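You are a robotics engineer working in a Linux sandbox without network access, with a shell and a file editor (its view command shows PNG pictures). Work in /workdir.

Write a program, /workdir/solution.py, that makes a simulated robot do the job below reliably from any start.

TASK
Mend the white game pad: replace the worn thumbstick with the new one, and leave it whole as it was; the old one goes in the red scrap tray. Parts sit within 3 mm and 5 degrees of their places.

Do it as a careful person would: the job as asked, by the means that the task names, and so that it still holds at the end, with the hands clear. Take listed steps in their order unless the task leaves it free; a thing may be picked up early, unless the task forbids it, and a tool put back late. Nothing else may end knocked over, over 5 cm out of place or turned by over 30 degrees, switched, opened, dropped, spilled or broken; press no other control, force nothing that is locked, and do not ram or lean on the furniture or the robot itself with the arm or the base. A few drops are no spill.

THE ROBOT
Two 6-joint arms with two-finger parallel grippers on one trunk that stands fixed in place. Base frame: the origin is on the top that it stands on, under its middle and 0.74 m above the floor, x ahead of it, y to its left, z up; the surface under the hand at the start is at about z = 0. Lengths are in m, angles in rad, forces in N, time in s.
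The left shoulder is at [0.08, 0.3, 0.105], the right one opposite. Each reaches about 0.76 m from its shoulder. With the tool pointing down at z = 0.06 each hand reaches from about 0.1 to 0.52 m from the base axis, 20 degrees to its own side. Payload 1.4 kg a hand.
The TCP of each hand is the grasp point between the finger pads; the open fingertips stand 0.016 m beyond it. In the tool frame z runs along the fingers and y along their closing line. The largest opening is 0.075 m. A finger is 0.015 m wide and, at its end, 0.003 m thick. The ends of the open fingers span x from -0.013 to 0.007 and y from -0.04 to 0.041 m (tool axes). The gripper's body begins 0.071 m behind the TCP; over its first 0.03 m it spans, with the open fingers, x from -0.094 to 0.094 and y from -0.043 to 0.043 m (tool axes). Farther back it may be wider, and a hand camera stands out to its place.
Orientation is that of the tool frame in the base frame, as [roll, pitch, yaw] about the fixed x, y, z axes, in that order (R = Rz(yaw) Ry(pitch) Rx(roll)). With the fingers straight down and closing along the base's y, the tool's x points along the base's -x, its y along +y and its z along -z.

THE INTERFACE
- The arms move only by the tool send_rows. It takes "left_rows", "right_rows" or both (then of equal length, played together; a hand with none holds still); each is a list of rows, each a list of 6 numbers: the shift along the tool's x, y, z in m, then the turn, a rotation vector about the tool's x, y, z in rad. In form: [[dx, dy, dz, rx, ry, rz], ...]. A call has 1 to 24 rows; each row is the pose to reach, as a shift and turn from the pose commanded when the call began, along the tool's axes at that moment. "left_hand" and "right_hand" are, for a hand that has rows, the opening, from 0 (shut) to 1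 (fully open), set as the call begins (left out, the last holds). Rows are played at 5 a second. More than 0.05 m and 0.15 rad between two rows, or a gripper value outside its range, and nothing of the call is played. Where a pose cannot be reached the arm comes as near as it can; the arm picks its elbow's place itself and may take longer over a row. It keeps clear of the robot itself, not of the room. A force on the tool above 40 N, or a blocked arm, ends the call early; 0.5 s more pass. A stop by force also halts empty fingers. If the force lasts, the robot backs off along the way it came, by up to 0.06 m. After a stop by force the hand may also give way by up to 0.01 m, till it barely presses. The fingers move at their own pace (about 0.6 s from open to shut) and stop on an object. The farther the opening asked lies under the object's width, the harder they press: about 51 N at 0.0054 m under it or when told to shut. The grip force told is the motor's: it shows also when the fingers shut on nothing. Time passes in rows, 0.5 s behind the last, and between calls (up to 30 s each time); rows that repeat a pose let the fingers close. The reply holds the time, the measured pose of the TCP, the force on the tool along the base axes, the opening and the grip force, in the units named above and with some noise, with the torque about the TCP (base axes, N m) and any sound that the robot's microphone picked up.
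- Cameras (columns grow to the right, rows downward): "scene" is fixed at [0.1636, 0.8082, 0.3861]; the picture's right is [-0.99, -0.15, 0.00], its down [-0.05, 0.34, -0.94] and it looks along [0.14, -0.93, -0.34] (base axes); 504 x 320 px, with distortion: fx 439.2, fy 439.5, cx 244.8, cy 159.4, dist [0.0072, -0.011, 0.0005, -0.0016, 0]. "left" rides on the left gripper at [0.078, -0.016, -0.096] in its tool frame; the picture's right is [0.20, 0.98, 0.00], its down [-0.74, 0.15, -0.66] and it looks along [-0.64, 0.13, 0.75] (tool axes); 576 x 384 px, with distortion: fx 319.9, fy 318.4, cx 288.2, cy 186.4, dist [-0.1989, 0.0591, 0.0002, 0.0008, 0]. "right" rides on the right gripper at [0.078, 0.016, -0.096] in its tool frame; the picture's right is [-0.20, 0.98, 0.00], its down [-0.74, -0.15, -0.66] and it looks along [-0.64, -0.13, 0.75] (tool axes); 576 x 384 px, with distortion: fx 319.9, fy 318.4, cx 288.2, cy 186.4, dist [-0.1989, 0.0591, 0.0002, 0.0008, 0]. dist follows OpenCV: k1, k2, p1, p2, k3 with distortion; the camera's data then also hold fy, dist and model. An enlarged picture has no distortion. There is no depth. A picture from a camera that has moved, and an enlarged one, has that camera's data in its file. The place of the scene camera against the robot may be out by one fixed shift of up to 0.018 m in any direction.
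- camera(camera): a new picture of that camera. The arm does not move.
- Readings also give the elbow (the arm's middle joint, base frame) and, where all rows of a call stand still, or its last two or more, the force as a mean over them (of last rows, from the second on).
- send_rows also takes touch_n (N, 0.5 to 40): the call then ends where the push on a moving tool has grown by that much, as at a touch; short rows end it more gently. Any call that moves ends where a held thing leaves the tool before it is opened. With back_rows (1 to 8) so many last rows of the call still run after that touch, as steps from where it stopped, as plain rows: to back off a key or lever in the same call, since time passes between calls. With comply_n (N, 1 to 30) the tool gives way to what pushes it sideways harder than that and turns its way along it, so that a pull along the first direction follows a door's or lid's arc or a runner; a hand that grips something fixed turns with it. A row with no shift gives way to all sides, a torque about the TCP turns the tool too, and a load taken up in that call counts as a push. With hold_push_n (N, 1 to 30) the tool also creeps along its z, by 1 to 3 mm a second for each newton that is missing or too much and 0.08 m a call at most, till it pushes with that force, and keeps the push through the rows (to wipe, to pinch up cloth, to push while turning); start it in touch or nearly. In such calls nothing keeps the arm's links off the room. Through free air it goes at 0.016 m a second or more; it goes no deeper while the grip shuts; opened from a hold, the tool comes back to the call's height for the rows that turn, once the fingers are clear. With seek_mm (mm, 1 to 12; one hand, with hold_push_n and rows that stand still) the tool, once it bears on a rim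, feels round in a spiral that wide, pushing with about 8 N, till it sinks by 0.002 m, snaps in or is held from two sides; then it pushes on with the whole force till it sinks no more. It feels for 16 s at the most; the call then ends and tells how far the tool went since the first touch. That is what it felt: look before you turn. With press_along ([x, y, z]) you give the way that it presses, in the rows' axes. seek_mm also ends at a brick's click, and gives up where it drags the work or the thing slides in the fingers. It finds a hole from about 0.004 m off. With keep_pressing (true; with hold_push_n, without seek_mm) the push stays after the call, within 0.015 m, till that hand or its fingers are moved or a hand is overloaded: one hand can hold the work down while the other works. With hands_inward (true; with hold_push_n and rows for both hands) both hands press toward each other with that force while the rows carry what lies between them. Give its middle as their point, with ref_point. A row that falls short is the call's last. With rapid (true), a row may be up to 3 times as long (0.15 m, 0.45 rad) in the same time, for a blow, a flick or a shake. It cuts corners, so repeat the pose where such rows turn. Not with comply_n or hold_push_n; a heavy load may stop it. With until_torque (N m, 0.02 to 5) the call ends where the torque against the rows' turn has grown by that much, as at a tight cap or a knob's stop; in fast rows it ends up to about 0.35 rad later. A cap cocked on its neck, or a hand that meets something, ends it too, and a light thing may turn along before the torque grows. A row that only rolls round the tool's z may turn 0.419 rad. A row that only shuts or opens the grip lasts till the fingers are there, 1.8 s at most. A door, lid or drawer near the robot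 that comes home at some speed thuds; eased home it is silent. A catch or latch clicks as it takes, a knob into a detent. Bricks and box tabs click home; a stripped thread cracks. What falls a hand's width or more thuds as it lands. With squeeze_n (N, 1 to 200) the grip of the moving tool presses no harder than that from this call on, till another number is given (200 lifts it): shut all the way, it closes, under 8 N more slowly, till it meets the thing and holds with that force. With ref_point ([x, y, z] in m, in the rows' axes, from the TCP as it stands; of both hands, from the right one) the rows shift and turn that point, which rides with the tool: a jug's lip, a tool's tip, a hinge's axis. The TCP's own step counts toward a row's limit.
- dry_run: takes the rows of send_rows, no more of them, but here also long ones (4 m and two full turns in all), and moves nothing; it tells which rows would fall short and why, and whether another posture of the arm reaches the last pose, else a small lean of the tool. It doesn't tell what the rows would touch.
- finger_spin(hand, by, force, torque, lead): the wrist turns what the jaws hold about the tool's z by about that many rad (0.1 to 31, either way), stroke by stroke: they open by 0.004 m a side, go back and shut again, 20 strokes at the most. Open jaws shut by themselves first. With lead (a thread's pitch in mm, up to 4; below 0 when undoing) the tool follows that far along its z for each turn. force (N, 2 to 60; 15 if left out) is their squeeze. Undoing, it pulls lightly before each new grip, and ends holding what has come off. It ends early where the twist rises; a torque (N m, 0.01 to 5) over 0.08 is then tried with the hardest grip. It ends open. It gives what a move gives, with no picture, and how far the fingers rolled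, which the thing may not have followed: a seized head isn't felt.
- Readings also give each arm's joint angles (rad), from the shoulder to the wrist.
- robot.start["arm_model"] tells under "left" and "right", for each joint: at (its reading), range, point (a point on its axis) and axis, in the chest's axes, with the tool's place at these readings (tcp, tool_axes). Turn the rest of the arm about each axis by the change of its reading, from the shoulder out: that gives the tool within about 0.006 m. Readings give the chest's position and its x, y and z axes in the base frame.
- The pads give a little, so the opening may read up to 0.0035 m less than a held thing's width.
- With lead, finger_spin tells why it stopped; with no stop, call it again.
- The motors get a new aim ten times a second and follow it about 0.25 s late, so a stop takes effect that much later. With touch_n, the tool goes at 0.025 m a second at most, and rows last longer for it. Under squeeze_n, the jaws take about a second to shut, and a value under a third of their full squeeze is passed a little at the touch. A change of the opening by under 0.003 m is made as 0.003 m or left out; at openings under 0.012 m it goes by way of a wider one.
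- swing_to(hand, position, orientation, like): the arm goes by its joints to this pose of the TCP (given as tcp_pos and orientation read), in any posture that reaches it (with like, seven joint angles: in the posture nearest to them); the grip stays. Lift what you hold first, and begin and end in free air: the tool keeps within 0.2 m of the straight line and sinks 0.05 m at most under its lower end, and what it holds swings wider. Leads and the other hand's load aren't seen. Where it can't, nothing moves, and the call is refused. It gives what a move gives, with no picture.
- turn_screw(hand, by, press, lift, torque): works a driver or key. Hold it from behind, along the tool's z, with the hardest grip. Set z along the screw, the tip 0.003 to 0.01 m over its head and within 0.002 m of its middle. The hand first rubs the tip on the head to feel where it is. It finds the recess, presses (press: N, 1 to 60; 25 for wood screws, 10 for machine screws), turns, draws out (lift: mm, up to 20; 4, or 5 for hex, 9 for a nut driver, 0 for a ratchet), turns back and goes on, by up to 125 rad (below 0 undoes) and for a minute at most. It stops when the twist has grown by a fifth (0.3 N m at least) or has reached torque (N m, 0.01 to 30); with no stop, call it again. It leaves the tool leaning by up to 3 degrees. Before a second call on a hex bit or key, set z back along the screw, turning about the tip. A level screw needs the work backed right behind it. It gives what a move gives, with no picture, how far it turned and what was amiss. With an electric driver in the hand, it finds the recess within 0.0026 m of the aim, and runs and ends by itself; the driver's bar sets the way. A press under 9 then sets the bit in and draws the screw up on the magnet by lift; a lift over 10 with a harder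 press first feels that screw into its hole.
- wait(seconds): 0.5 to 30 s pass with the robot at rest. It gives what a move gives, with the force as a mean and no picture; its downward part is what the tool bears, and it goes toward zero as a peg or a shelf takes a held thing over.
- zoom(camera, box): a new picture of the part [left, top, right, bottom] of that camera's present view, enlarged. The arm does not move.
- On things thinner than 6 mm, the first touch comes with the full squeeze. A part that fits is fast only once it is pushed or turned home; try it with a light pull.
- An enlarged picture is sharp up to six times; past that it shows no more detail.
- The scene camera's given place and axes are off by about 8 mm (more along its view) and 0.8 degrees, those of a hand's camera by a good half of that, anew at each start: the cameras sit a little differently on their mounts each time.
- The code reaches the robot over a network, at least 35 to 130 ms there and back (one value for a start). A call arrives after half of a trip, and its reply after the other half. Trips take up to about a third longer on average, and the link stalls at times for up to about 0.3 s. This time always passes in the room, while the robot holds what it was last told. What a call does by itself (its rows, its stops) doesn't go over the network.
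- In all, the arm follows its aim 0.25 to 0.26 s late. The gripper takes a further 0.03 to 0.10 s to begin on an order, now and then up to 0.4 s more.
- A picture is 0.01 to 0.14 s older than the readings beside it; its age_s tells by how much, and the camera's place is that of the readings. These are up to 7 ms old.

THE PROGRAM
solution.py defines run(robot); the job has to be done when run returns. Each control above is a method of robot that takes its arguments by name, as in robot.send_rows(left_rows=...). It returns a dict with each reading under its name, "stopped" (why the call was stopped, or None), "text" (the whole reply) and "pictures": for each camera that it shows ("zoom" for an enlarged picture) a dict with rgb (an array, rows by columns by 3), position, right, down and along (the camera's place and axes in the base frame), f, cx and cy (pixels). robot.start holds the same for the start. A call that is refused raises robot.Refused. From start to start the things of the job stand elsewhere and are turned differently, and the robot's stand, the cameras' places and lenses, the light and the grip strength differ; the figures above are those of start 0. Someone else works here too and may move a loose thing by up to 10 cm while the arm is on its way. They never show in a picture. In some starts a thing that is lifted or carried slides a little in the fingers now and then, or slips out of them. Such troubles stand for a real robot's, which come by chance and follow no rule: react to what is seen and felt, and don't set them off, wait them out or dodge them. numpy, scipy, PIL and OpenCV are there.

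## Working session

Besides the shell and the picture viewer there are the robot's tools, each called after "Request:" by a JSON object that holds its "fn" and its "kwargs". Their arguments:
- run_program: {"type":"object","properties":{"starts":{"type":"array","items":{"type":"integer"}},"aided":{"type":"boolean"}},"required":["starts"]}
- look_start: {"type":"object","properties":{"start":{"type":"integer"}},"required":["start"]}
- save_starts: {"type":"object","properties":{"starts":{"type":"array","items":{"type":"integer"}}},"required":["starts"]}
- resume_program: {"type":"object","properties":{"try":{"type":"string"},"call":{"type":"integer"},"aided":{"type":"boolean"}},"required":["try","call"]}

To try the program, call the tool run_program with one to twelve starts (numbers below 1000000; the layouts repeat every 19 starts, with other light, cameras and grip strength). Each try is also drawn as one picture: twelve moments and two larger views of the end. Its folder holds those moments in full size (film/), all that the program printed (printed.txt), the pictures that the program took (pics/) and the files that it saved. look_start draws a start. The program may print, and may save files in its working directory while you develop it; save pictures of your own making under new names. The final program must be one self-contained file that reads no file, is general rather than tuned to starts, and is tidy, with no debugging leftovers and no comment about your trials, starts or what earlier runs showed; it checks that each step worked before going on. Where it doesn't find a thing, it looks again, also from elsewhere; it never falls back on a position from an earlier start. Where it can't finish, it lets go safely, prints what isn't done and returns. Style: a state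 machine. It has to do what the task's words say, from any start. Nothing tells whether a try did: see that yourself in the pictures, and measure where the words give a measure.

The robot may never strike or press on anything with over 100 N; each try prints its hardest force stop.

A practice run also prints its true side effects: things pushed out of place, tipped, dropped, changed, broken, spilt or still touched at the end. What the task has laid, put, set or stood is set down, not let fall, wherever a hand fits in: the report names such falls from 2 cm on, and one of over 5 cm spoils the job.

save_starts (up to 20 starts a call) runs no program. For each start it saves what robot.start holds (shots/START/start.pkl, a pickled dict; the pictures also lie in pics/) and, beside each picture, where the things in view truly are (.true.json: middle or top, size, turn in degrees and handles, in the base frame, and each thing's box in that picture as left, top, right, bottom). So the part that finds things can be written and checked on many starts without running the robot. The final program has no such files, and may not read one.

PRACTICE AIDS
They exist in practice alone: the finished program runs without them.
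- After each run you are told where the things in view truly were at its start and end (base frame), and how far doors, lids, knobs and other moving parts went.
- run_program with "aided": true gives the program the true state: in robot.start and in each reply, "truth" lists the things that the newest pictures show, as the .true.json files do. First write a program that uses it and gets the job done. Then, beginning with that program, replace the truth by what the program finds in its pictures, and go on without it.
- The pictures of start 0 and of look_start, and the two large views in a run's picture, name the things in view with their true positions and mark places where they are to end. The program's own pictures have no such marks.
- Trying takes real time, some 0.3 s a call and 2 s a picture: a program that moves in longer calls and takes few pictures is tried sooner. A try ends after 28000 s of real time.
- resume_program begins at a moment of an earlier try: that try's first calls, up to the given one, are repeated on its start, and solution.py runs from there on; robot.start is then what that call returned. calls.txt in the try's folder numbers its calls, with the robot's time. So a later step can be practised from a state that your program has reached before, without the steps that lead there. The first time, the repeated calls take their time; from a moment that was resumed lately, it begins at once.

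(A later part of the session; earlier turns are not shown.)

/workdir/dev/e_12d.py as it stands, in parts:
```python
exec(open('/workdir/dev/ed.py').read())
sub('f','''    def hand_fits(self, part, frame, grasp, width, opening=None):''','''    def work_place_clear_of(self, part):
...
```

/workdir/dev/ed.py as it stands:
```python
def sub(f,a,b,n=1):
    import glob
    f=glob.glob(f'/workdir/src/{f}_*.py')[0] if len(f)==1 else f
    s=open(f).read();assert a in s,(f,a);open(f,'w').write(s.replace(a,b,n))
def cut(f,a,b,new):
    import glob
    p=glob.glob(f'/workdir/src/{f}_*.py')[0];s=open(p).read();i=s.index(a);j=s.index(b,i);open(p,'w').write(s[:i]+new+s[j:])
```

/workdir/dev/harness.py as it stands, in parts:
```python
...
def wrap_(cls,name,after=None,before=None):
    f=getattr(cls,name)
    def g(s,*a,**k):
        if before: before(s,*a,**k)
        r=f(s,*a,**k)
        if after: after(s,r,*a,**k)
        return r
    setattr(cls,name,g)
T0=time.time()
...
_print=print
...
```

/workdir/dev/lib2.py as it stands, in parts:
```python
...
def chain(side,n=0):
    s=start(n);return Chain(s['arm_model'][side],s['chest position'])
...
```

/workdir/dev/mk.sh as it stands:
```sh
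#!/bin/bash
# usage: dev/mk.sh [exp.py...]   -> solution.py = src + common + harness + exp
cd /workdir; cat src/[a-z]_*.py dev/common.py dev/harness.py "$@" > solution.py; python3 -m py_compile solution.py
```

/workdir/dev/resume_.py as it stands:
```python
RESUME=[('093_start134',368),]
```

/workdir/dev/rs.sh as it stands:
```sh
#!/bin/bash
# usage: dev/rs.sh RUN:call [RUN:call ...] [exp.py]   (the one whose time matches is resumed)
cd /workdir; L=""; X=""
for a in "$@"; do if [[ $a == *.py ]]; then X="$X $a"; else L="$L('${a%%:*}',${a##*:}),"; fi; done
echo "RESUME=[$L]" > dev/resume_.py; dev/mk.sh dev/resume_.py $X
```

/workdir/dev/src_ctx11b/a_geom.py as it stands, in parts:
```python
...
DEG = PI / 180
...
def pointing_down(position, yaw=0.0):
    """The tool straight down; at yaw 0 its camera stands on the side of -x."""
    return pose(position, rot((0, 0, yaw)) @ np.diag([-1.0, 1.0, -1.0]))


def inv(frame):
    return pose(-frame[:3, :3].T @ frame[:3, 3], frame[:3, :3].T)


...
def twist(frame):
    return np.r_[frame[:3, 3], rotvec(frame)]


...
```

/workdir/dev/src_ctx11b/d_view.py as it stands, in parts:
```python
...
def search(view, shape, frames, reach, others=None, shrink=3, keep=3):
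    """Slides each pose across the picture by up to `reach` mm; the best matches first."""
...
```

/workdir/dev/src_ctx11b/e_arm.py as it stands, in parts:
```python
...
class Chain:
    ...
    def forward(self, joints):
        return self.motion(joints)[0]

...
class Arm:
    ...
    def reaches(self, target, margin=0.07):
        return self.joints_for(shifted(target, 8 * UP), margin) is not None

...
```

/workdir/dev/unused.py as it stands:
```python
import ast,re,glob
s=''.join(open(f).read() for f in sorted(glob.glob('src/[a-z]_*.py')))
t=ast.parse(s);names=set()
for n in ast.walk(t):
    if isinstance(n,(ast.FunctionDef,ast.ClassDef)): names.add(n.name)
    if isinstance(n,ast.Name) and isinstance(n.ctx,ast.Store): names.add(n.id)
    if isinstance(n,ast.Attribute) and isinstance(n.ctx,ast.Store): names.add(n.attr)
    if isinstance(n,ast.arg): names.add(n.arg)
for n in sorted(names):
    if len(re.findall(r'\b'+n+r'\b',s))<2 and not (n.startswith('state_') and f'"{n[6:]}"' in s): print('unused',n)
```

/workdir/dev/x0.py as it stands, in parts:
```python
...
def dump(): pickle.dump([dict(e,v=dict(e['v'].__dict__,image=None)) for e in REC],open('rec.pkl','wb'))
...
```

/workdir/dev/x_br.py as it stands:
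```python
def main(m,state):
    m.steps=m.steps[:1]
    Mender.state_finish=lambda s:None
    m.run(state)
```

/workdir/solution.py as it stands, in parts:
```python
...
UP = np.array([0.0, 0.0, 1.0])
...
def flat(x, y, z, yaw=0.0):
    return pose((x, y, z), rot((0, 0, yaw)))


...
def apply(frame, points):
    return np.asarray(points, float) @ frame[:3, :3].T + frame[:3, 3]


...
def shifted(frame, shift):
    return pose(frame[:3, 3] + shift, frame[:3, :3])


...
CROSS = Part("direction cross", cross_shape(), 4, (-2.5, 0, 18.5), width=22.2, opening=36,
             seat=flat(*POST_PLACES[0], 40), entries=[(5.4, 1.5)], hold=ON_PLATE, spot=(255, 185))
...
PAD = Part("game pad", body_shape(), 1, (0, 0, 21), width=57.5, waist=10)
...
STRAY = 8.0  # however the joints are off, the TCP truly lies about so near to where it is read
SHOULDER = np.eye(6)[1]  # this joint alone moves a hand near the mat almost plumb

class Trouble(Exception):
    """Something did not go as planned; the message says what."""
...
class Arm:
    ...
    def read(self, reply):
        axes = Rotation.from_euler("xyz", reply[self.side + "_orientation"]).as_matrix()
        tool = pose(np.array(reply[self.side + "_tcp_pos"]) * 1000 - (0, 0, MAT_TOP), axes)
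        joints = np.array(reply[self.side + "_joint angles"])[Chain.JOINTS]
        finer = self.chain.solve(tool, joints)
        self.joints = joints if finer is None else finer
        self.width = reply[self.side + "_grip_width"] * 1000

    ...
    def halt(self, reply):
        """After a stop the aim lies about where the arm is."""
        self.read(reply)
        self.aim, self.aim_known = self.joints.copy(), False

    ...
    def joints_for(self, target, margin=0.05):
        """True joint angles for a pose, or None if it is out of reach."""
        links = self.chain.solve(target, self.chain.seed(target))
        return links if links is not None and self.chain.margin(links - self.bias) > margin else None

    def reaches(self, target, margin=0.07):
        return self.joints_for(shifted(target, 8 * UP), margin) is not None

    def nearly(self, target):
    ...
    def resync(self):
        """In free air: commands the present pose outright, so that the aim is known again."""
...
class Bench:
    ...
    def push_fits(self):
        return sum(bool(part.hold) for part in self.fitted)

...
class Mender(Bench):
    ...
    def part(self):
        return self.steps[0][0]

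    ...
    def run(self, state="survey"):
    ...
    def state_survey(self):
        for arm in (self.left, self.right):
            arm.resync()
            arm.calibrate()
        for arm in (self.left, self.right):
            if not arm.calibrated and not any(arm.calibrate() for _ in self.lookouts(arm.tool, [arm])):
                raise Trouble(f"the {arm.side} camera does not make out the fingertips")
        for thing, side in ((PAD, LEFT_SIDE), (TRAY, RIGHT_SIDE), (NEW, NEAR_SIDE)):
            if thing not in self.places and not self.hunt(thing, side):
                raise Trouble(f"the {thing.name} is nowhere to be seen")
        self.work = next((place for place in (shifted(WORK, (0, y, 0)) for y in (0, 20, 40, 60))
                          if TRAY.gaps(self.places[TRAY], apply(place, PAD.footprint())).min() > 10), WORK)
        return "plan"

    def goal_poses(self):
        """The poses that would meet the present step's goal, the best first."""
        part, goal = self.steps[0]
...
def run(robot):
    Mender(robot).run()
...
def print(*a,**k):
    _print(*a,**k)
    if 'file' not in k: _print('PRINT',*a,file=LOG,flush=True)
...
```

View /workdir/runs/097_start131/film.png

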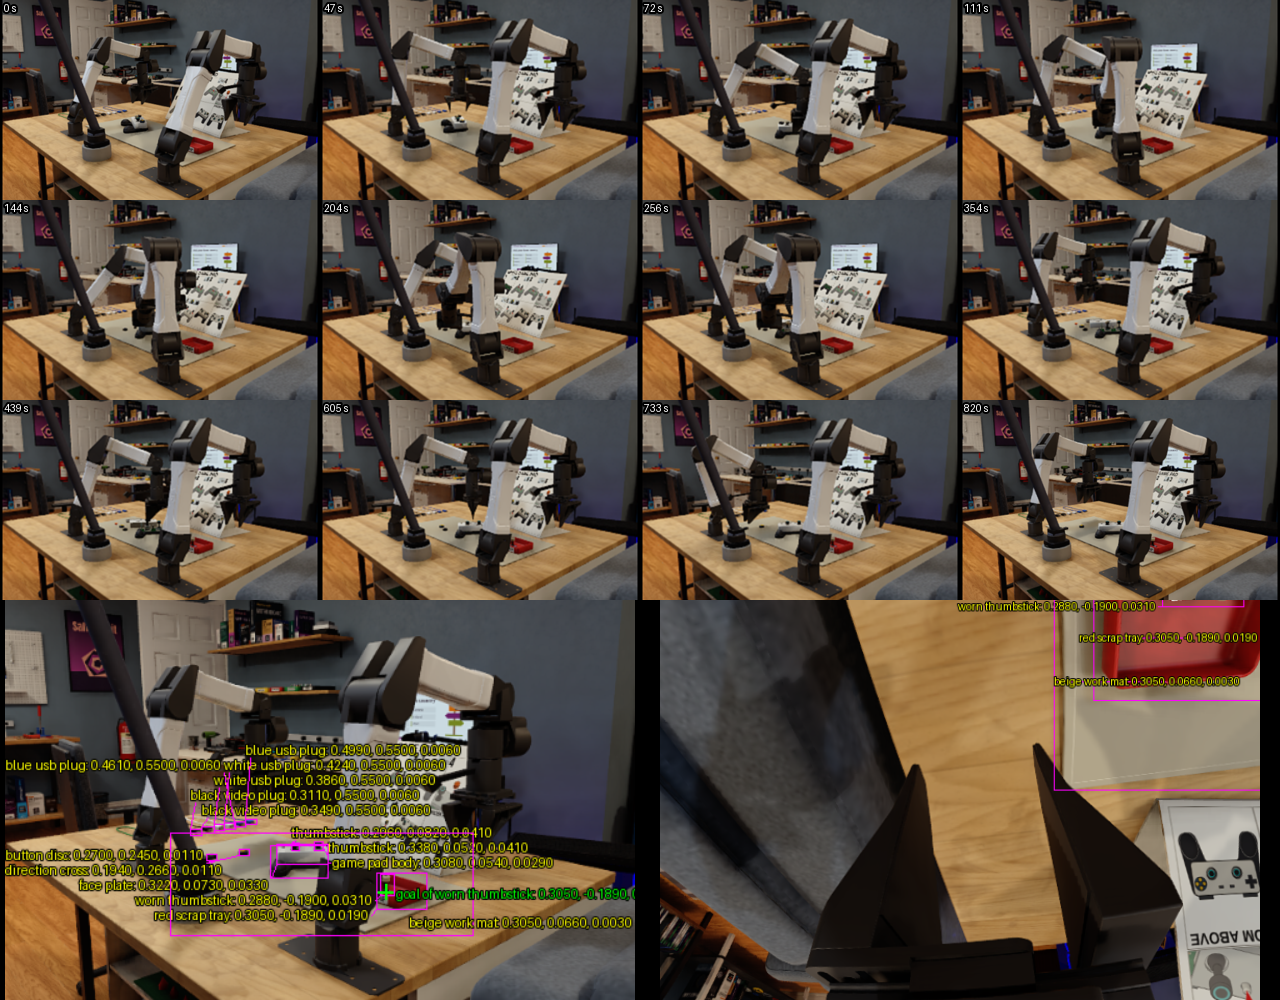

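```bash
cd /workdir; grep -n "^\[" runs/097_start131/log.txt | head -5; grep -n "robot's body" runs/040_start32/log.txt | cut -c1-200 | head -3; cat > dev/x_dry.py <<'EOF'
import re
def main(m,state):
    out=[]
    for arm in (m.left,m.right):
        side=1 if arm is m.left else -1
        start=inv(arm.chain.forward(arm.aim));S=arm.chain.points[0]
        _print(arm.side,'points',arm.chain.points.round(),'low',arm.chain.low,'high',arm.chain.high,'cam',arm.mount[:3,3])
        for b,z in ((-20,18),(-20,70),(-20,130),(-70,18)) if side>0 else ((20,18),):
            line=[]
            for y in range(-120,121,15):
                rs=np.arange(200,80,-5)
                T=[pointing_down((S[0]+r*np.cos(b*DEG),S[1]+r*np.sin(b*DEG),z),(b+y)*DEG) for r in rs]
                rows=np.array([twist(start@t) for t in T])/(1000,1000,1000,1,1,1)
                try: txt=arm.robot.dry_run(**{arm.side+'_rows':rows.round(6).tolist()})['text']
                except Exception as e: txt='EXC '+str(e)
                mine=next((r for r,t in zip(rs,T) if not arm.reaches(t,0.06)),0)
                if y in(0,90) and z==18 and b==-20: _print(txt[:900])
                k=re.search(r'rows? (\d+)',txt)
                line.append('%d:%s%s/%d'%(y,rs[int(k.group(1))-1] if k else '-','B' if 'body' in txt else '',mine))
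                out.append((arm.side,b,z,y,txt))
            _print(arm.side,b,z,' '.join(line))
    pickle.dump(out,open('dry.pkl','wb'))
EOF
n=$(grep "^\[" runs/097_start131/log.txt | sed -n 2p | sed 's/^\[\([0-9]*\)\].*/\1/'); echo $n; dev/rs.sh 097_start131:$n dev/x_dry.py; sed -n 1,22p dev/harness.py
```

```text
1:[0] SURVEY ('new thumbstick', 'aside') t=0 real=0
7:[15] PLAN ('new thumbstick', 'aside') t=35 real=44
8:[15] NEXT ('new thumbstick', 'aside') t=35 real=44
10:[15] PLAN ('game pad', 'to the work place') t=35 real=44
12:[15] FIND ('game pad', 'to the work place') t=35 real=44
528:     call 405 send_rows ["left hand out of reach, approached as far as the arm can: row 4 (row 4: the arm would meet the robot's body; short by 0.004 m and 0.0 rad)"] None
529:PRINT Trouble in state 'grasp': the left arm was stopped: left hand out of reach, approached as far as the arm can: row 4 (row 4: the arm would meet the robot's body; short by 0.004 m and 0.0 rad)
15
# ---------------- development harness (not part of the final program) ----------------
import os
PARTS={p.name:p for p in (CROSS,DISC,PLATE,CAP,BRACKET,WORN,SOUND,NEW,PAD,TRAY)}
REC=[];LOG=open('log.txt','w')
def log(*a): print(*a,file=LOG,flush=True)
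class Counted:
    def __init__(s,r): s.r=r;s.n=0;s.start=r.start;s.Refused=r.Refused;s.last=r.start;s.truth=r.start.get('truth')
    def __getattr__(s,k):
        f=getattr(s.r,k)
        def g(**kw):
            s.n+=1;r=f(**kw)
            if 'time' in r: s.last=r
            if 'truth' in r: s.truth=r['truth']
            h=[x for x in r['text'].split('\n') if x.startswith('heard') or 'reach' in x]
            if h or r.get('stopped'): log('     call',s.n,k,h,r.get('stopped'))
            return r
        return g
class Pk(pickle.Pickler):
    def persistent_id(s,o):
        if isinstance(o,Part): return ('part',o.name)
        if isinstance(o,Arm): return ('arm',o.side)
class Up(pickle.Unpickler):
```

Request:
{"fn": "resume_program", "kwargs": {"try": "097_start131", "call": 15}}

```text
start 131: the program ran to its end; ended at 54 s after 85 calls; force stops 0; side effects: none; picture: runs/098_start131/film.png
truly, at the start (base frame, m): game pad body middle [0.305, 0.192, 0.029], turned -119.0 degrees; thumbstick middle [0.306, 0.162, 0.041], turned -119.0 degrees; face plate middle [0.325, 0.181, 0.033], turned -119.0 degrees; direction cross middle [0.357, 0.221, 0.051], turned -119.0 degrees; button disc middle [0.308, 0.132, 0.052], turned -119.0 degrees; worn thumbstick middle [0.331, 0.207, 0.041], turned -119.0 degrees; red scrap tray middle [0.305, -0.19, 0.019], turned -90.0 degrees; beige work mat middle [0.305, 0.065, 0.003], turned -90.0 degrees; white usb plug middle [0.386, 0.55, 0.006], turned -180.0 degrees; white usb plug middle [0.424, 0.55, 0.006], turned 180.0 degrees; black video plug middle [0.349, 0.55, 0.006], turned 180.0 degrees; blue usb plug middle [0.461, 0.55, 0.006], turned -180.0 degrees; black video plug middle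 [0.311, 0.55, 0.006], turned -180.0 degrees; blue usb plug middle [0.499, 0.55, 0.006], turned 180.0 degrees; game pad leaflet middle [0.614, 0.022, 0.133], turned -100.0 degrees; white usb lead middle [0.405, 0.671, 0.003]
truly, at the end (base frame, m): game pad body middle [0.305, 0.192, 0.029], turned -119.0 degrees; thumbstick middle [0.225, -0.095, 0.027], turned -90.0 degrees; thumbstick middle [0.306, 0.162, 0.041], turned -119.0 degrees; face plate middle [0.325, 0.181, 0.033], turned -119.0 degrees; direction cross middle [0.357, 0.221, 0.051], turned -119.0 degrees; button disc middle [0.308, 0.132, 0.052], turned -119.0 degrees; worn thumbstick middle [0.331, 0.207, 0.041], turned -119.0 degrees; red scrap tray top [0.305, -0.19, 0.01], turned -90.0 degrees; red scrap tray middle [0.305, -0.19, 0.019], turned -90.0 degrees; black video plug middle [0.349, 0.55, 0.006], turned 180.0 degrees; black video plug middle [0.311, 0.55, 0.006], turned -180.0 degrees; white usb plug middle [0.386, 0.55, 0.006], turned -180.0 degrees; beige work mat middle [0.305, 0.065, 0.003], turned -90.0 degrees; white usb plug middle [0.424, 0.55, 0.006], turned 180.0 degrees; blue usb plug middle [0.461, 0.55, 0.006], turned -180.0 degrees; blue usb plug middle [0.499, 0.55, 0.006], turned 180.0 degrees
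left points [[ 60. 300.  58.]
 [ 80. 300.  99.]
 [191. 298. 338.]
 [443. 296. 348.]
 [483. 295. 274.]
 [444. 295. 239.]] low [-2.58 -1.54  0.03 -1.54  0.03 -2.06] high [3.02 2.06 3.05 1.54 3.11 2.06] cam [  83.14  -16.34 -102.18]
left hand would fall short: row 9, 10, 11, 12, 13, 14, 15, 16, 17, 18, 19, 20, 21, 22, 23, 24 (row 9: the arm would meet the robot's body; short by 0.003 m and 0.0 rad; no clear posture reaches the last pose from here; it does with the tool turned by [0.471, 0.227, 0.0] rad about the base axes)
left hand would fall short: row 16, 17, 18, 19, 20, 21, 22, 23, 24 (row 16: the arm would meet the robot's body; short by 0.007 m and 0.0 rad; no clear posture reaches the last pose from here)
left -20 18 -120:145B/0 -105:130B/0 -90:125B/0 -75:125B/0 -60:115B/0 -45:115B/0 -30:150B/0 -15:160B/0 0:160B/0 15:130B/0 30:-/0 45:95B/0 60:115B/0 75:125B/0 90:125B/0 105:130B/0 120:145B/0
left -20 70 -120:140B/95 -105:120B/85 -90:115B/0 -75:115B/0 -60:110B/0 -45:95B/0 -30:120B/0 -15:130B/0 0:125B/0 15:-/0 30:-/0 45:95B/0 60:110B/0 75:115B/0 90:115B/0 105:120B/85 120:135B/95
left -20 130 -120:130/200 -105:120/190 -90:105/175 -75:100B/165 -60:95B/155 -45:90B/145 -30:-/140 -15:-/140 0:-/135 15:-/140 30:-/140 45:90B/145 60:95B/155 75:100B/165 90:105/175 105:120/190 120:130/200
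left -70 18 -120:200/0 -105:170B/0 -90:160B/0 -75:155B/0 -60:155B/0 -45:145B/0 -30:150B/0 -15:160B/0 0:155B/0 15:130B/0 30:90B/0 45:95B/0 60:125B/0 75:145B/0 90:155B/0 105:155B/0 120:160B/0
right points [[  60. -300.   58.]
 [  80. -300.   99.]
 [ 194. -298.  337.]
 [ 446. -296.  356.]
 [ 485. -295.  282.]
 [ 445. -295.  247.]] low [-2.58 -1.54  0.03 -1.54  0.03 -2.06] high [3.02 2.06 3.05 1.54 3.11 2.06] cam [ 82.66  10.07 -97.44]
right 20 18 -120:200/0 -105:130B/0 -90:125B/0 -75:125B/0 -60:115B/0 -45:95B/0 -30:-/0 -15:130B/0 0:155B/0 15:160B/0 30:150B/0 45:115B/0 60:115B/0 75:120B/0 90:125B/0 105:130B/0 120:145B/0
```

```bash
cd /workdir; cat > dev/e_12e.py <<'EOF'
exec(open('/workdir/dev/ed.py').read())
sub('e','''SHOULDER = np.eye(6)[1]''','''BASE_ROOM = 95, 128  # a hand's camera and its body keep so far from the axis of the arm's base
SHOULDER = np.eye(6)[1]''')
sub('e','''        return self.joints_for(shifted(target, 8 * UP), margin) is not None
''','''        hand = apply(target, [self.mount[:3, 3], -70 * UP])[:, :2] - self.chain.points[0, :2]
        return (np.all(np.linalg.norm(hand, axis=1) > BASE_ROOM)
                and self.joints_for(shifted(target, 8 * UP), margin) is not None)
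''')
EOF
python3 dev/e_12e.py; dev/rs.sh 097_start131:445 dev/x_br.py; python3 -c "import ast;ast.parse(open('solution.py').read())" && echo ok
```

```text
ok
```

Request:
{"fn": "resume_program", "kwargs": {"try": "097_start131", "call": 445}}

```text
start 131: the program ran to its end; ended at 765 s after 43 calls; force stops 0; side effects: none; picture: runs/099_start131/film.png
truly, at the start (base frame, m): game pad body middle [0.305, 0.192, 0.029], turned -119.0 degrees; thumbstick middle [0.306, 0.162, 0.041], turned -119.0 degrees; face plate middle [0.325, 0.181, 0.033], turned -119.0 degrees; direction cross middle [0.357, 0.221, 0.051], turned -119.0 degrees; button disc middle [0.308, 0.132, 0.052], turned -119.0 degrees; worn thumbstick middle [0.331, 0.207, 0.041], turned -119.0 degrees; red scrap tray middle [0.305, -0.19, 0.019], turned -90.0 degrees; beige work mat middle [0.305, 0.065, 0.003], turned -90.0 degrees; white usb plug middle [0.386, 0.55, 0.006], turned -180.0 degrees; white usb plug middle [0.424, 0.55, 0.006], turned 180.0 degrees; black video plug middle [0.349, 0.55, 0.006], turned 180.0 degrees; blue usb plug middle [0.461, 0.55, 0.006], turned -180.0 degrees; black video plug middle [0.311, 0.55, 0.006], turned -180.0 degrees; blue usb plug middle [0.499, 0.55, 0.006], turned 180.0 degrees; game pad leaflet middle [0.614, 0.022, 0.133], turned -100.0 degrees; white usb lead middle [0.405, 0.671, 0.003]
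truly, at the end (base frame, m): game pad body middle [0.308, 0.054, 0.029], turned -36.0 degrees; thumbstick middle [0.296, 0.082, 0.041], turned -36.0 degrees; thumbstick middle [0.338, 0.052, 0.041], turned -36.0 degrees; stick bracket middle [0.32, 0.071, 0.029], turned -36.0 degrees; face plate middle [0.322, 0.073, 0.033], turned -36.0 degrees; direction cross middle [0.285, 0.11, 0.051], turned -126.0 degrees; button disc middle [0.27, 0.245, 0.011], turned -35.0 degrees; worn thumbstick middle [0.288, -0.19, 0.031], turned 1.0 degrees; red scrap tray top [0.305, -0.189, 0.01], turned -90.0 degrees; beige work mat middle [0.305, 0.066, 0.003], turned -90.0 degrees; red scrap tray middle [0.305, -0.189, 0.019], turned -90.0 degrees; game pad leaflet middle [0.614, 0.022, 0.133], turned -100.0 degrees; yellow network plug middle [0.274, 0.548, 0.007], turned 180.0 degrees; black video plug middle [0.311, 0.55, 0.006], turned -180.0 degrees; yellow network plug middle [0.236, 0.548, 0.007], turned -180.0 degrees
Done: direction cross onto its seat
```

```bash
cd /workdir; cat > dev/x_room.py <<'EOF'
def main(m,state):
    r=m.left.robot
    for a in (m.left,m.right):
        a.halt(r.start);a.resync()
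    m.places[PAD]=flat(319,70,0,-35*DEG)
    m.last_seen=m.places[CROSS];m.arm=m.left;m.troubles=1;m.handled=False
    m.run('take_stock')
EOF
dev/rs.sh 097_start138:452 dev/x_room.py; python3 -c "import ast;ast.parse(open('solution.py').read())" && echo ok
```

```text
ok
```

Request:
{"fn": "resume_program", "kwargs": {"try": "095_start138", "call": 474}}

```text
start 138: the program ran to its end; ended at 4359 s after 752 calls; force stops 0; side effects: none; picture: runs/100_start138/film.png
truly, at the start (base frame, m): game pad body middle [0.387, 0.072, 0.029], turned -92.0 degrees; thumbstick middle [0.275, -0.045, 0.027], turned -90.0 degrees; thumbstick middle [0.402, 0.046, 0.041], turned -92.0 degrees; stick bracket middle [0.407, 0.072, 0.029], turned -92.0 degrees; face plate middle [0.41, 0.072, 0.033], turned -92.0 degrees; direction cross middle [0.42, 0.122, 0.051], turned -92.0 degrees; button disc middle [0.417, 0.02, 0.052], turned -92.0 degrees; worn thumbstick middle [0.403, 0.098, 0.041], turned -92.0 degrees; red scrap tray top [0.355, -0.14, 0.01], turned -90.0 degrees; red scrap tray middle [0.355, -0.14, 0.019], turned -90.0 degrees; beige work mat middle [0.355, 0.115, 0.003], turned -90.0 degrees; game pad leaflet middle [0.683, 0.144, 0.133], turned -87.0 degrees; white usb plug middle [0.436, 0.6, 0.006], turned -180.0 degrees; white usb plug middle [0.474, 0.6, 0.006], turned 180.0 degrees; blue usb plug middle [0.511, 0.6, 0.006], turned -180.0 degrees; blue usb plug middle [0.549, 0.6, 0.006], turned 180.0 degrees
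truly, at the end (base frame, m): game pad body middle [0.337, 0.293, 0.035], turned 82.0 degrees; thumbstick middle [0.319, 0.27, 0.049], turned 82.0 degrees; thumbstick middle [0.326, 0.322, 0.046], turned 82.0 degrees; stick bracket middle [0.317, 0.296, 0.035], turned 83.0 degrees; face plate middle [0.315, 0.296, 0.04], turned 82.0 degrees; direction cross middle [0.238, 0.106, 0.011], turned 0.0 degrees; button disc middle [0.271, 0.243, 0.011], turned -34.0 degrees; worn thumbstick middle [0.355, -0.141, 0.031], turned 0.0 degrees; red scrap tray top [0.355, -0.14, 0.01], turned -90.0 degrees; red scrap tray middle [0.355, -0.14, 0.019], turned -90.0 degrees; beige work mat middle [0.355, 0.115, 0.003], turned -90.0 degrees; white usb plug middle [0.436, 0.6, 0.006], turned -180.0 degrees; white usb plug middle [0.474, 0.6, 0.006], turned 180.0 degrees; blue usb plug middle [0.511, 0.6, 0.006], turned -180.0 degrees; blue usb plug middle [0.549, 0.6, 0.006], turned 180.0 degrees; game pad leaflet middle [0.683, 0.144, 0.133], turned -87.0 degrees
Trouble in state 'pull': the game pad is not where it was
Trouble in state 'carry': the game pad is nowhere to be seen
Trouble in state 'carry': the game pad is nowhere to be seen
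Trouble in state 'carry': the game pad is nowhere to be seen
Trouble in state 'carry': the game pad is nowhere to be seen
Not done: face plate onto its seat
Not done: direction cross onto its seat
Not done: button disc onto its seat
Not done: game pad back to its place
```

```bash
cd /workdir; cp dev/final_b.py solution.py; grep "^\[452\]" runs/097_start138/log.txt; grep "^\[\|PRINT\|way" runs/100_start138/log.txt | cut -c1-140 | head -30; grep -c MAKE_ROOM runs/100_start138/log.txt
```

```text
[452] NEXT ('face plate', 'onto its seat') t=658 real=774
[452] PLAN ('direction cross', 'onto its seat') t=658 real=774
[452] FIND ('direction cross', 'onto its seat') t=658 real=774
[454] TAKE_STOCK ('face plate', 'onto its seat') t=708 real=643
[461] LOCATE ('face plate', 'onto its seat') t=719 real=655
[626] PLAN ('face plate', 'onto its seat') t=1496 real=3409
[626] PLAN_PINCH ('face plate', 'onto its seat') t=1496 real=3409
[626] FIND ('face plate', 'onto its seat') t=1496 real=3409
[629] GRASP ('face plate', 'onto its seat') t=1531 real=3413
[635] PULL ('face plate', 'onto its seat') t=1542 real=3420
PRINT Trouble in state 'pull': the game pad is not where it was
[642] RECOVER ('face plate', 'onto its seat') t=1547 real=3430
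[642] UNLOAD ('face plate', 'onto its seat') t=1547 real=3430
[642] CARRY ('face plate', 'onto its seat') t=1547 real=3430
[647] SET_DOWN ('face plate', 'onto its seat') t=1557 real=3439
[654] PLAN ('face plate', 'onto its seat') t=1567 real=3464
[654] PLAN_PINCH ('face plate', 'onto its seat') t=1567 real=3464
[654] FIND ('face plate', 'onto its seat') t=1567 real=3464
[658] GRASP ('face plate', 'onto its seat') t=1584 real=3475
[663] UNLOAD ('face plate', 'onto its seat') t=1604 real=3499
[663] CARRY ('face plate', 'onto its seat') t=1604 real=3499
[667] SET_DOWN ('face plate', 'onto its seat') t=1608 real=3505
[674] PLAN ('face plate', 'onto its seat') t=1618 real=3515
   way left [381. 191.   0.  -1.   0.] -> [323.  69.  14. -35.   0.] True
[674] FIND ('face plate', 'onto its seat') t=1618 real=3515
[677] GRASP ('face plate', 'onto its seat') t=1622 real=3518
[683] CARRY ('face plate', 'onto its seat') t=1632 real=3525
PRINT Trouble in state 'carry': the game pad is nowhere to be seen
[794] RECOVER ('face plate', 'onto its seat') t=2279 real=4591
[794] UNLOAD ('face plate', 'onto its seat') t=2279 real=4591
[794] CARRY ('face plate', 'onto its seat') t=2279 real=4591
[797] SET_DOWN ('face plate', 'onto its seat') t=2298 real=4597
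[804] PLAN ('face plate', 'onto its seat') t=2307 real=4606
0
```

```bash
cd /workdir; cat > dev/x_room.py <<'EOF'
def _guard(s,*a,**k):
    if time.time()-T0>330: raise RuntimeError('time guard')
wrap_(Arm,'picture',before=_guard)
def main(m,state):
    r=m.left.robot
    m.steps.pop(0);assert m.part is CROSS;m.fast=m.push_fits();m.states=0
    for a in (m.left,m.right):
        a.halt(r.start);a.resync()
    m.places[PAD]=flat(319,70,0,-35*DEG)
    m.last_seen=m.places[CROSS];m.arm=m.left;m.troubles=1;m.handled=False
    m.run('take_stock')
EOF
cat > dev/e_12f.py <<'EOF'
exec(open('/workdir/dev/ed.py').read())
sub('g','''            return "plan"
        raise Trouble(f"the {part.name} is nowhere to be seen")
''','''            return "plan"
        self.troubles += 1  # so long a search is not repeated often
        raise Trouble(f"the {part.name} is nowhere to be seen")
''')
EOF
python3 dev/e_12f.py; grep -n "T0" dev/*.py | head -3; sed -n 38,48p dev/harness.py; dev/rs.sh 097_start138:452 dev/x_room.py; python3 -c "import ast;ast.parse(open('solution.py').read())" && echo ok
```

```text
dev/base.py:20:        s.T0=mk(Rot.from_matrix(np.array(m['tool_axes']).T).as_matrix(),np.array(m['tcp'])+chest)
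dev/base.py:27:        T=T@s.T0
dev/harness.py:46:T0=time.time()
def wrap_(cls,name,after=None,before=None):
    f=getattr(cls,name)
    def g(s,*a,**k):
        if before: before(s,*a,**k)
        r=f(s,*a,**k)
        if after: after(s,r,*a,**k)
        return r
    setattr(cls,name,g)
T0=time.time()
for _n in [n for n in dir(Mender) if n.startswith('state_')]:
    def _b(s,_n=_n):
ok
```

Request:
{"fn": "resume_program", "kwargs": {"try": "095_start138", "call": 474}}

```text
start 138: the program crashed; ended at 711 s after 3 calls; force stops 0; side effects: none; picture: runs/101_start138/film.png
truly, at the start (base frame, m): game pad body middle [0.387, 0.072, 0.029], turned -92.0 degrees; thumbstick middle [0.275, -0.045, 0.027], turned -90.0 degrees; thumbstick middle [0.402, 0.046, 0.041], turned -92.0 degrees; stick bracket middle [0.407, 0.072, 0.029], turned -92.0 degrees; face plate middle [0.41, 0.072, 0.033], turned -92.0 degrees; direction cross middle [0.42, 0.122, 0.051], turned -92.0 degrees; button disc middle [0.417, 0.02, 0.052], turned -92.0 degrees; worn thumbstick middle [0.403, 0.098, 0.041], turned -92.0 degrees; red scrap tray top [0.355, -0.14, 0.01], turned -90.0 degrees; red scrap tray middle [0.355, -0.14, 0.019], turned -90.0 degrees; beige work mat middle [0.355, 0.115, 0.003], turned -90.0 degrees; game pad leaflet middle [0.683, 0.144, 0.133], turned -87.0 degrees; white usb plug middle [0.436, 0.6, 0.006], turned -180.0 degrees; white usb plug middle [0.474, 0.6, 0.006], turned 180.0 degrees; blue usb plug middle [0.511, 0.6, 0.006], turned -180.0 degrees; blue usb plug middle [0.549, 0.6, 0.006], turned 180.0 degrees
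truly, at the end (base frame, m): game pad body middle [0.306, 0.051, 0.029], turned -35.0 degrees; thumbstick middle [0.294, 0.079, 0.041], turned -35.0 degrees; thumbstick middle [0.336, 0.049, 0.041], turned -35.0 degrees; stick bracket middle [0.318, 0.067, 0.029], turned -35.0 degrees; face plate middle [0.319, 0.07, 0.033], turned -35.0 degrees; direction cross middle [0.238, 0.106, 0.011], turned 0.0 degrees; button disc middle [0.272, 0.244, 0.011], turned -35.0 degrees; worn thumbstick middle [0.355, -0.14, 0.031], turned 0.0 degrees; red scrap tray top [0.355, -0.14, 0.01], turned -90.0 degrees; beige work mat middle [0.355, 0.115, 0.003], turned -90.0 degrees; red scrap tray middle [0.355, -0.14, 0.019], turned -90.0 degrees; yellow network plug middle [0.286, 0.598, 0.007], turned -180.0 degrees; yellow network plug middle [0.324, 0.598, 0.007], turned 180.0 degrees; black video plug middle [0.361, 0.6, 0.006], turned -180.0 degrees; black video plug middle [0.399, 0.6, 0.006], turned 180.0 degrees; white usb plug middle [0.436, 0.6, 0.006], turned -180.0 degrees
Traceback (most recent call last):
  File "solution.py", line 2285, in run
    if 'main' in globals(): main(m,state)
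                            ~~~~^^^^^^^^^
  File "solution.py", line 2303, in main
    m.run('take_stock')
    ~~~~~^^^^^^^^^^^^^^
  File "solution.py", line 2226, in g
    r=f(s,*a,**k)
  File "solution.py", line 1563, in run
    state = getattr(self, "state_" + state)()
  File "solution.py", line 2226, in g
    r=f(s,*a,**k)
  File "solution.py", line 2082, in state_take_stock
    if not self.glance(arm, thing) and not self.hunt(thing, place):
           ~~~~~~~~~~~^^^^^^^^^^^^
  File "solution.py", line 1188, in glance
    frame = self.sight(arm, part, self.places[part], reach, turn)
  File "solution.py", line 1177, in sight
    view = arm.picture(apply(guess, part.corners(0.7 * reach)))
  File "solution.py", line 2225, in g
    if before: before(s,*a,**k)
               ~~~~~~^^^^^^^^^^
  File "solution.py", line 2294, in _guard
    if time.time()-T0>330: raise RuntimeError('time guard')
                           ^^^^^^^^^^^^^^^^^^^^^^^^^^^^^^^^
RuntimeError: time guard
```

```bash
cd /workdir; python3 - <<'EOF'
s=open('dev/x_room.py').read()
s=s.replace("    if time.time()-T0>330:","    if time.time()-G0[0]>270:").replace("def _guard","G0=[1e18]\ndef _guard").replace("    m.places[PAD]=flat","    G0[0]=time.time()\n    m.places[PAD]=flat")
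s=s.replace("    m.run('take_stock')","    m.steps=m.steps[:1];Mender.state_finish=lambda s:None\n    m.run('locate')")
open('dev/x_room.py','w').write(s)
EOF
cat dev/x_room.py; dev/rs.sh 097_start138:452 dev/x_room.py; python3 -c "import ast;ast.parse(open('solution.py').read())" && echo ok
```

```text
G0=[1e18]
def _guard(s,*a,**k):
    if time.time()-G0[0]>270: raise RuntimeError('time guard')
wrap_(Arm,'picture',before=_guard)
def main(m,state):
    r=m.left.robot
    m.steps.pop(0);assert m.part is CROSS;m.fast=m.push_fits();m.states=0
    for a in (m.left,m.right):
        a.halt(r.start);a.resync()
    G0[0]=time.time()
    m.places[PAD]=flat(319,70,0,-35*DEG)
    m.last_seen=m.places[CROSS];m.arm=m.left;m.troubles=1;m.handled=False
    m.steps=m.steps[:1];Mender.state_finish=lambda s:None
    m.run('locate')
ok
```

Request:
{"fn": "resume_program", "kwargs": {"try": "095_start138", "call": 474}}

```text
start 138: the program ran to its end; ended at 800 s after 64 calls; force stops 0; side effects: none; picture: runs/102_start138/film.png
truly, at the start (base frame, m): game pad body middle [0.387, 0.072, 0.029], turned -92.0 degrees; thumbstick middle [0.275, -0.045, 0.027], turned -90.0 degrees; thumbstick middle [0.402, 0.046, 0.041], turned -92.0 degrees; stick bracket middle [0.407, 0.072, 0.029], turned -92.0 degrees; face plate middle [0.41, 0.072, 0.033], turned -92.0 degrees; direction cross middle [0.42, 0.122, 0.051], turned -92.0 degrees; button disc middle [0.417, 0.02, 0.052], turned -92.0 degrees; worn thumbstick middle [0.403, 0.098, 0.041], turned -92.0 degrees; red scrap tray top [0.355, -0.14, 0.01], turned -90.0 degrees; red scrap tray middle [0.355, -0.14, 0.019], turned -90.0 degrees; beige work mat middle [0.355, 0.115, 0.003], turned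 -90.0 degrees; game pad leaflet middle [0.683, 0.144, 0.133], turned -87.0 degrees; white usb plug middle [0.436, 0.6, 0.006], turned -180.0 degrees; white usb plug middle [0.474, 0.6, 0.006], turned 180.0 degrees; blue usb plug middle [0.511, 0.6, 0.006], turned -180.0 degrees; blue usb plug middle [0.549, 0.6, 0.006], turned 180.0 degrees
truly, at the end (base frame, m): game pad body middle [0.336, 0.019, 0.029], turned -35.0 degrees; thumbstick middle [0.324, 0.046, 0.041], turned -36.0 degrees; thumbstick middle [0.366, 0.016, 0.041], turned -35.0 degrees; stick bracket middle [0.347, 0.035, 0.029], turned -36.0 degrees; face plate middle [0.349, 0.037, 0.033], turned -35.0 degrees; direction cross middle [0.312, 0.074, 0.051], turned -35.0 degrees; button disc middle [0.272, 0.244, 0.011], turned -35.0 degrees; worn thumbstick middle [0.355, -0.14, 0.031], turned 0.0 degrees; red scrap tray top [0.355, -0.14, 0.01], turned -90.0 degrees; beige work mat middle [0.355, 0.115, 0.003], turned -90.0 degrees; red scrap tray middle [0.355, -0.14, 0.019], turned -90.0 degrees; game pad leaflet middle [0.683, 0.144, 0.133], turned -87.0 degrees
Done: game pad to the work place
Done: direction cross onto its seat
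```

```bash
cd /workdir; cat src/[a-z]_*.py > solution.py; cp solution.py dev/final_c.py; cp -r src dev/src_ctx11c; python3 -c "import solution; print('import ok')"; python3 dev/unused.py; awk 'length>120' solution.py | wc -l; grep -c "open(\|pickle\|truth\|RESUME\|harness" solution.py; diff dev/final_b.py solution.py
```

```text
import ok
unused __add__
0
0
701a702
> BASE_ROOM = 95, 128  # a hand's camera and its body keep so far from the axis of the arm's base
833c834,836
<         return self.joints_for(shifted(target, 8 * UP), margin) is not None
---
>         hand = apply(target, [self.mount[:3, 3], -70 * UP])[:, :2] - self.chain.points[0, :2]
>         return (np.all(np.linalg.norm(hand, axis=1) > BASE_ROOM)
>                 and self.joints_for(shifted(target, 8 * UP), margin) is not None)
1393a1397,1407
>     def work_place_clear_of(self, part):
>         """Another work place for the pad, if it hems in a part where it stands and can be picked up there."""
>         pad = self.places[PAD]
>         if (PAD.gaps(pad, apply(self.places[part], part.footprint())).min() > TIGHT
>                 or not self.hand_fits(PAD, pad, PAD.grasp, PAD.width, PAD.opening)):
>             return None
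>         places = [shifted(WORK, (*shift, 0)) for way in (15, 30, 45, 60) for shift in circle(way, count=16)[0]]
>         clear = (place for room in (AMPLE, TIGHT) for place in places if self.is_clear(PAD, place, room))
>         place = next(clear, self.work)
>         return place if distance(place, self.work)[0] > 10 else None
> 
1651c1665
<             return "plan_pinch"
---
>             return "make_room"
1659a1674,1683
>     def state_make_room(self):
>         """The pad gives way to a part that stands too near it for the fingers."""
>         place = self.work_place_clear_of(self.part)
>         if place is None:
>             return "plan_pinch"
>         self.work = place
>         self.steps.insert(0, (PAD, AT_WORK))
>         self.all_troubles += 1  # so as not to move it about for ever
>         return "plan"
> 
2112a2137
>         self.troubles += 1  # so long a search is not repeated often
```

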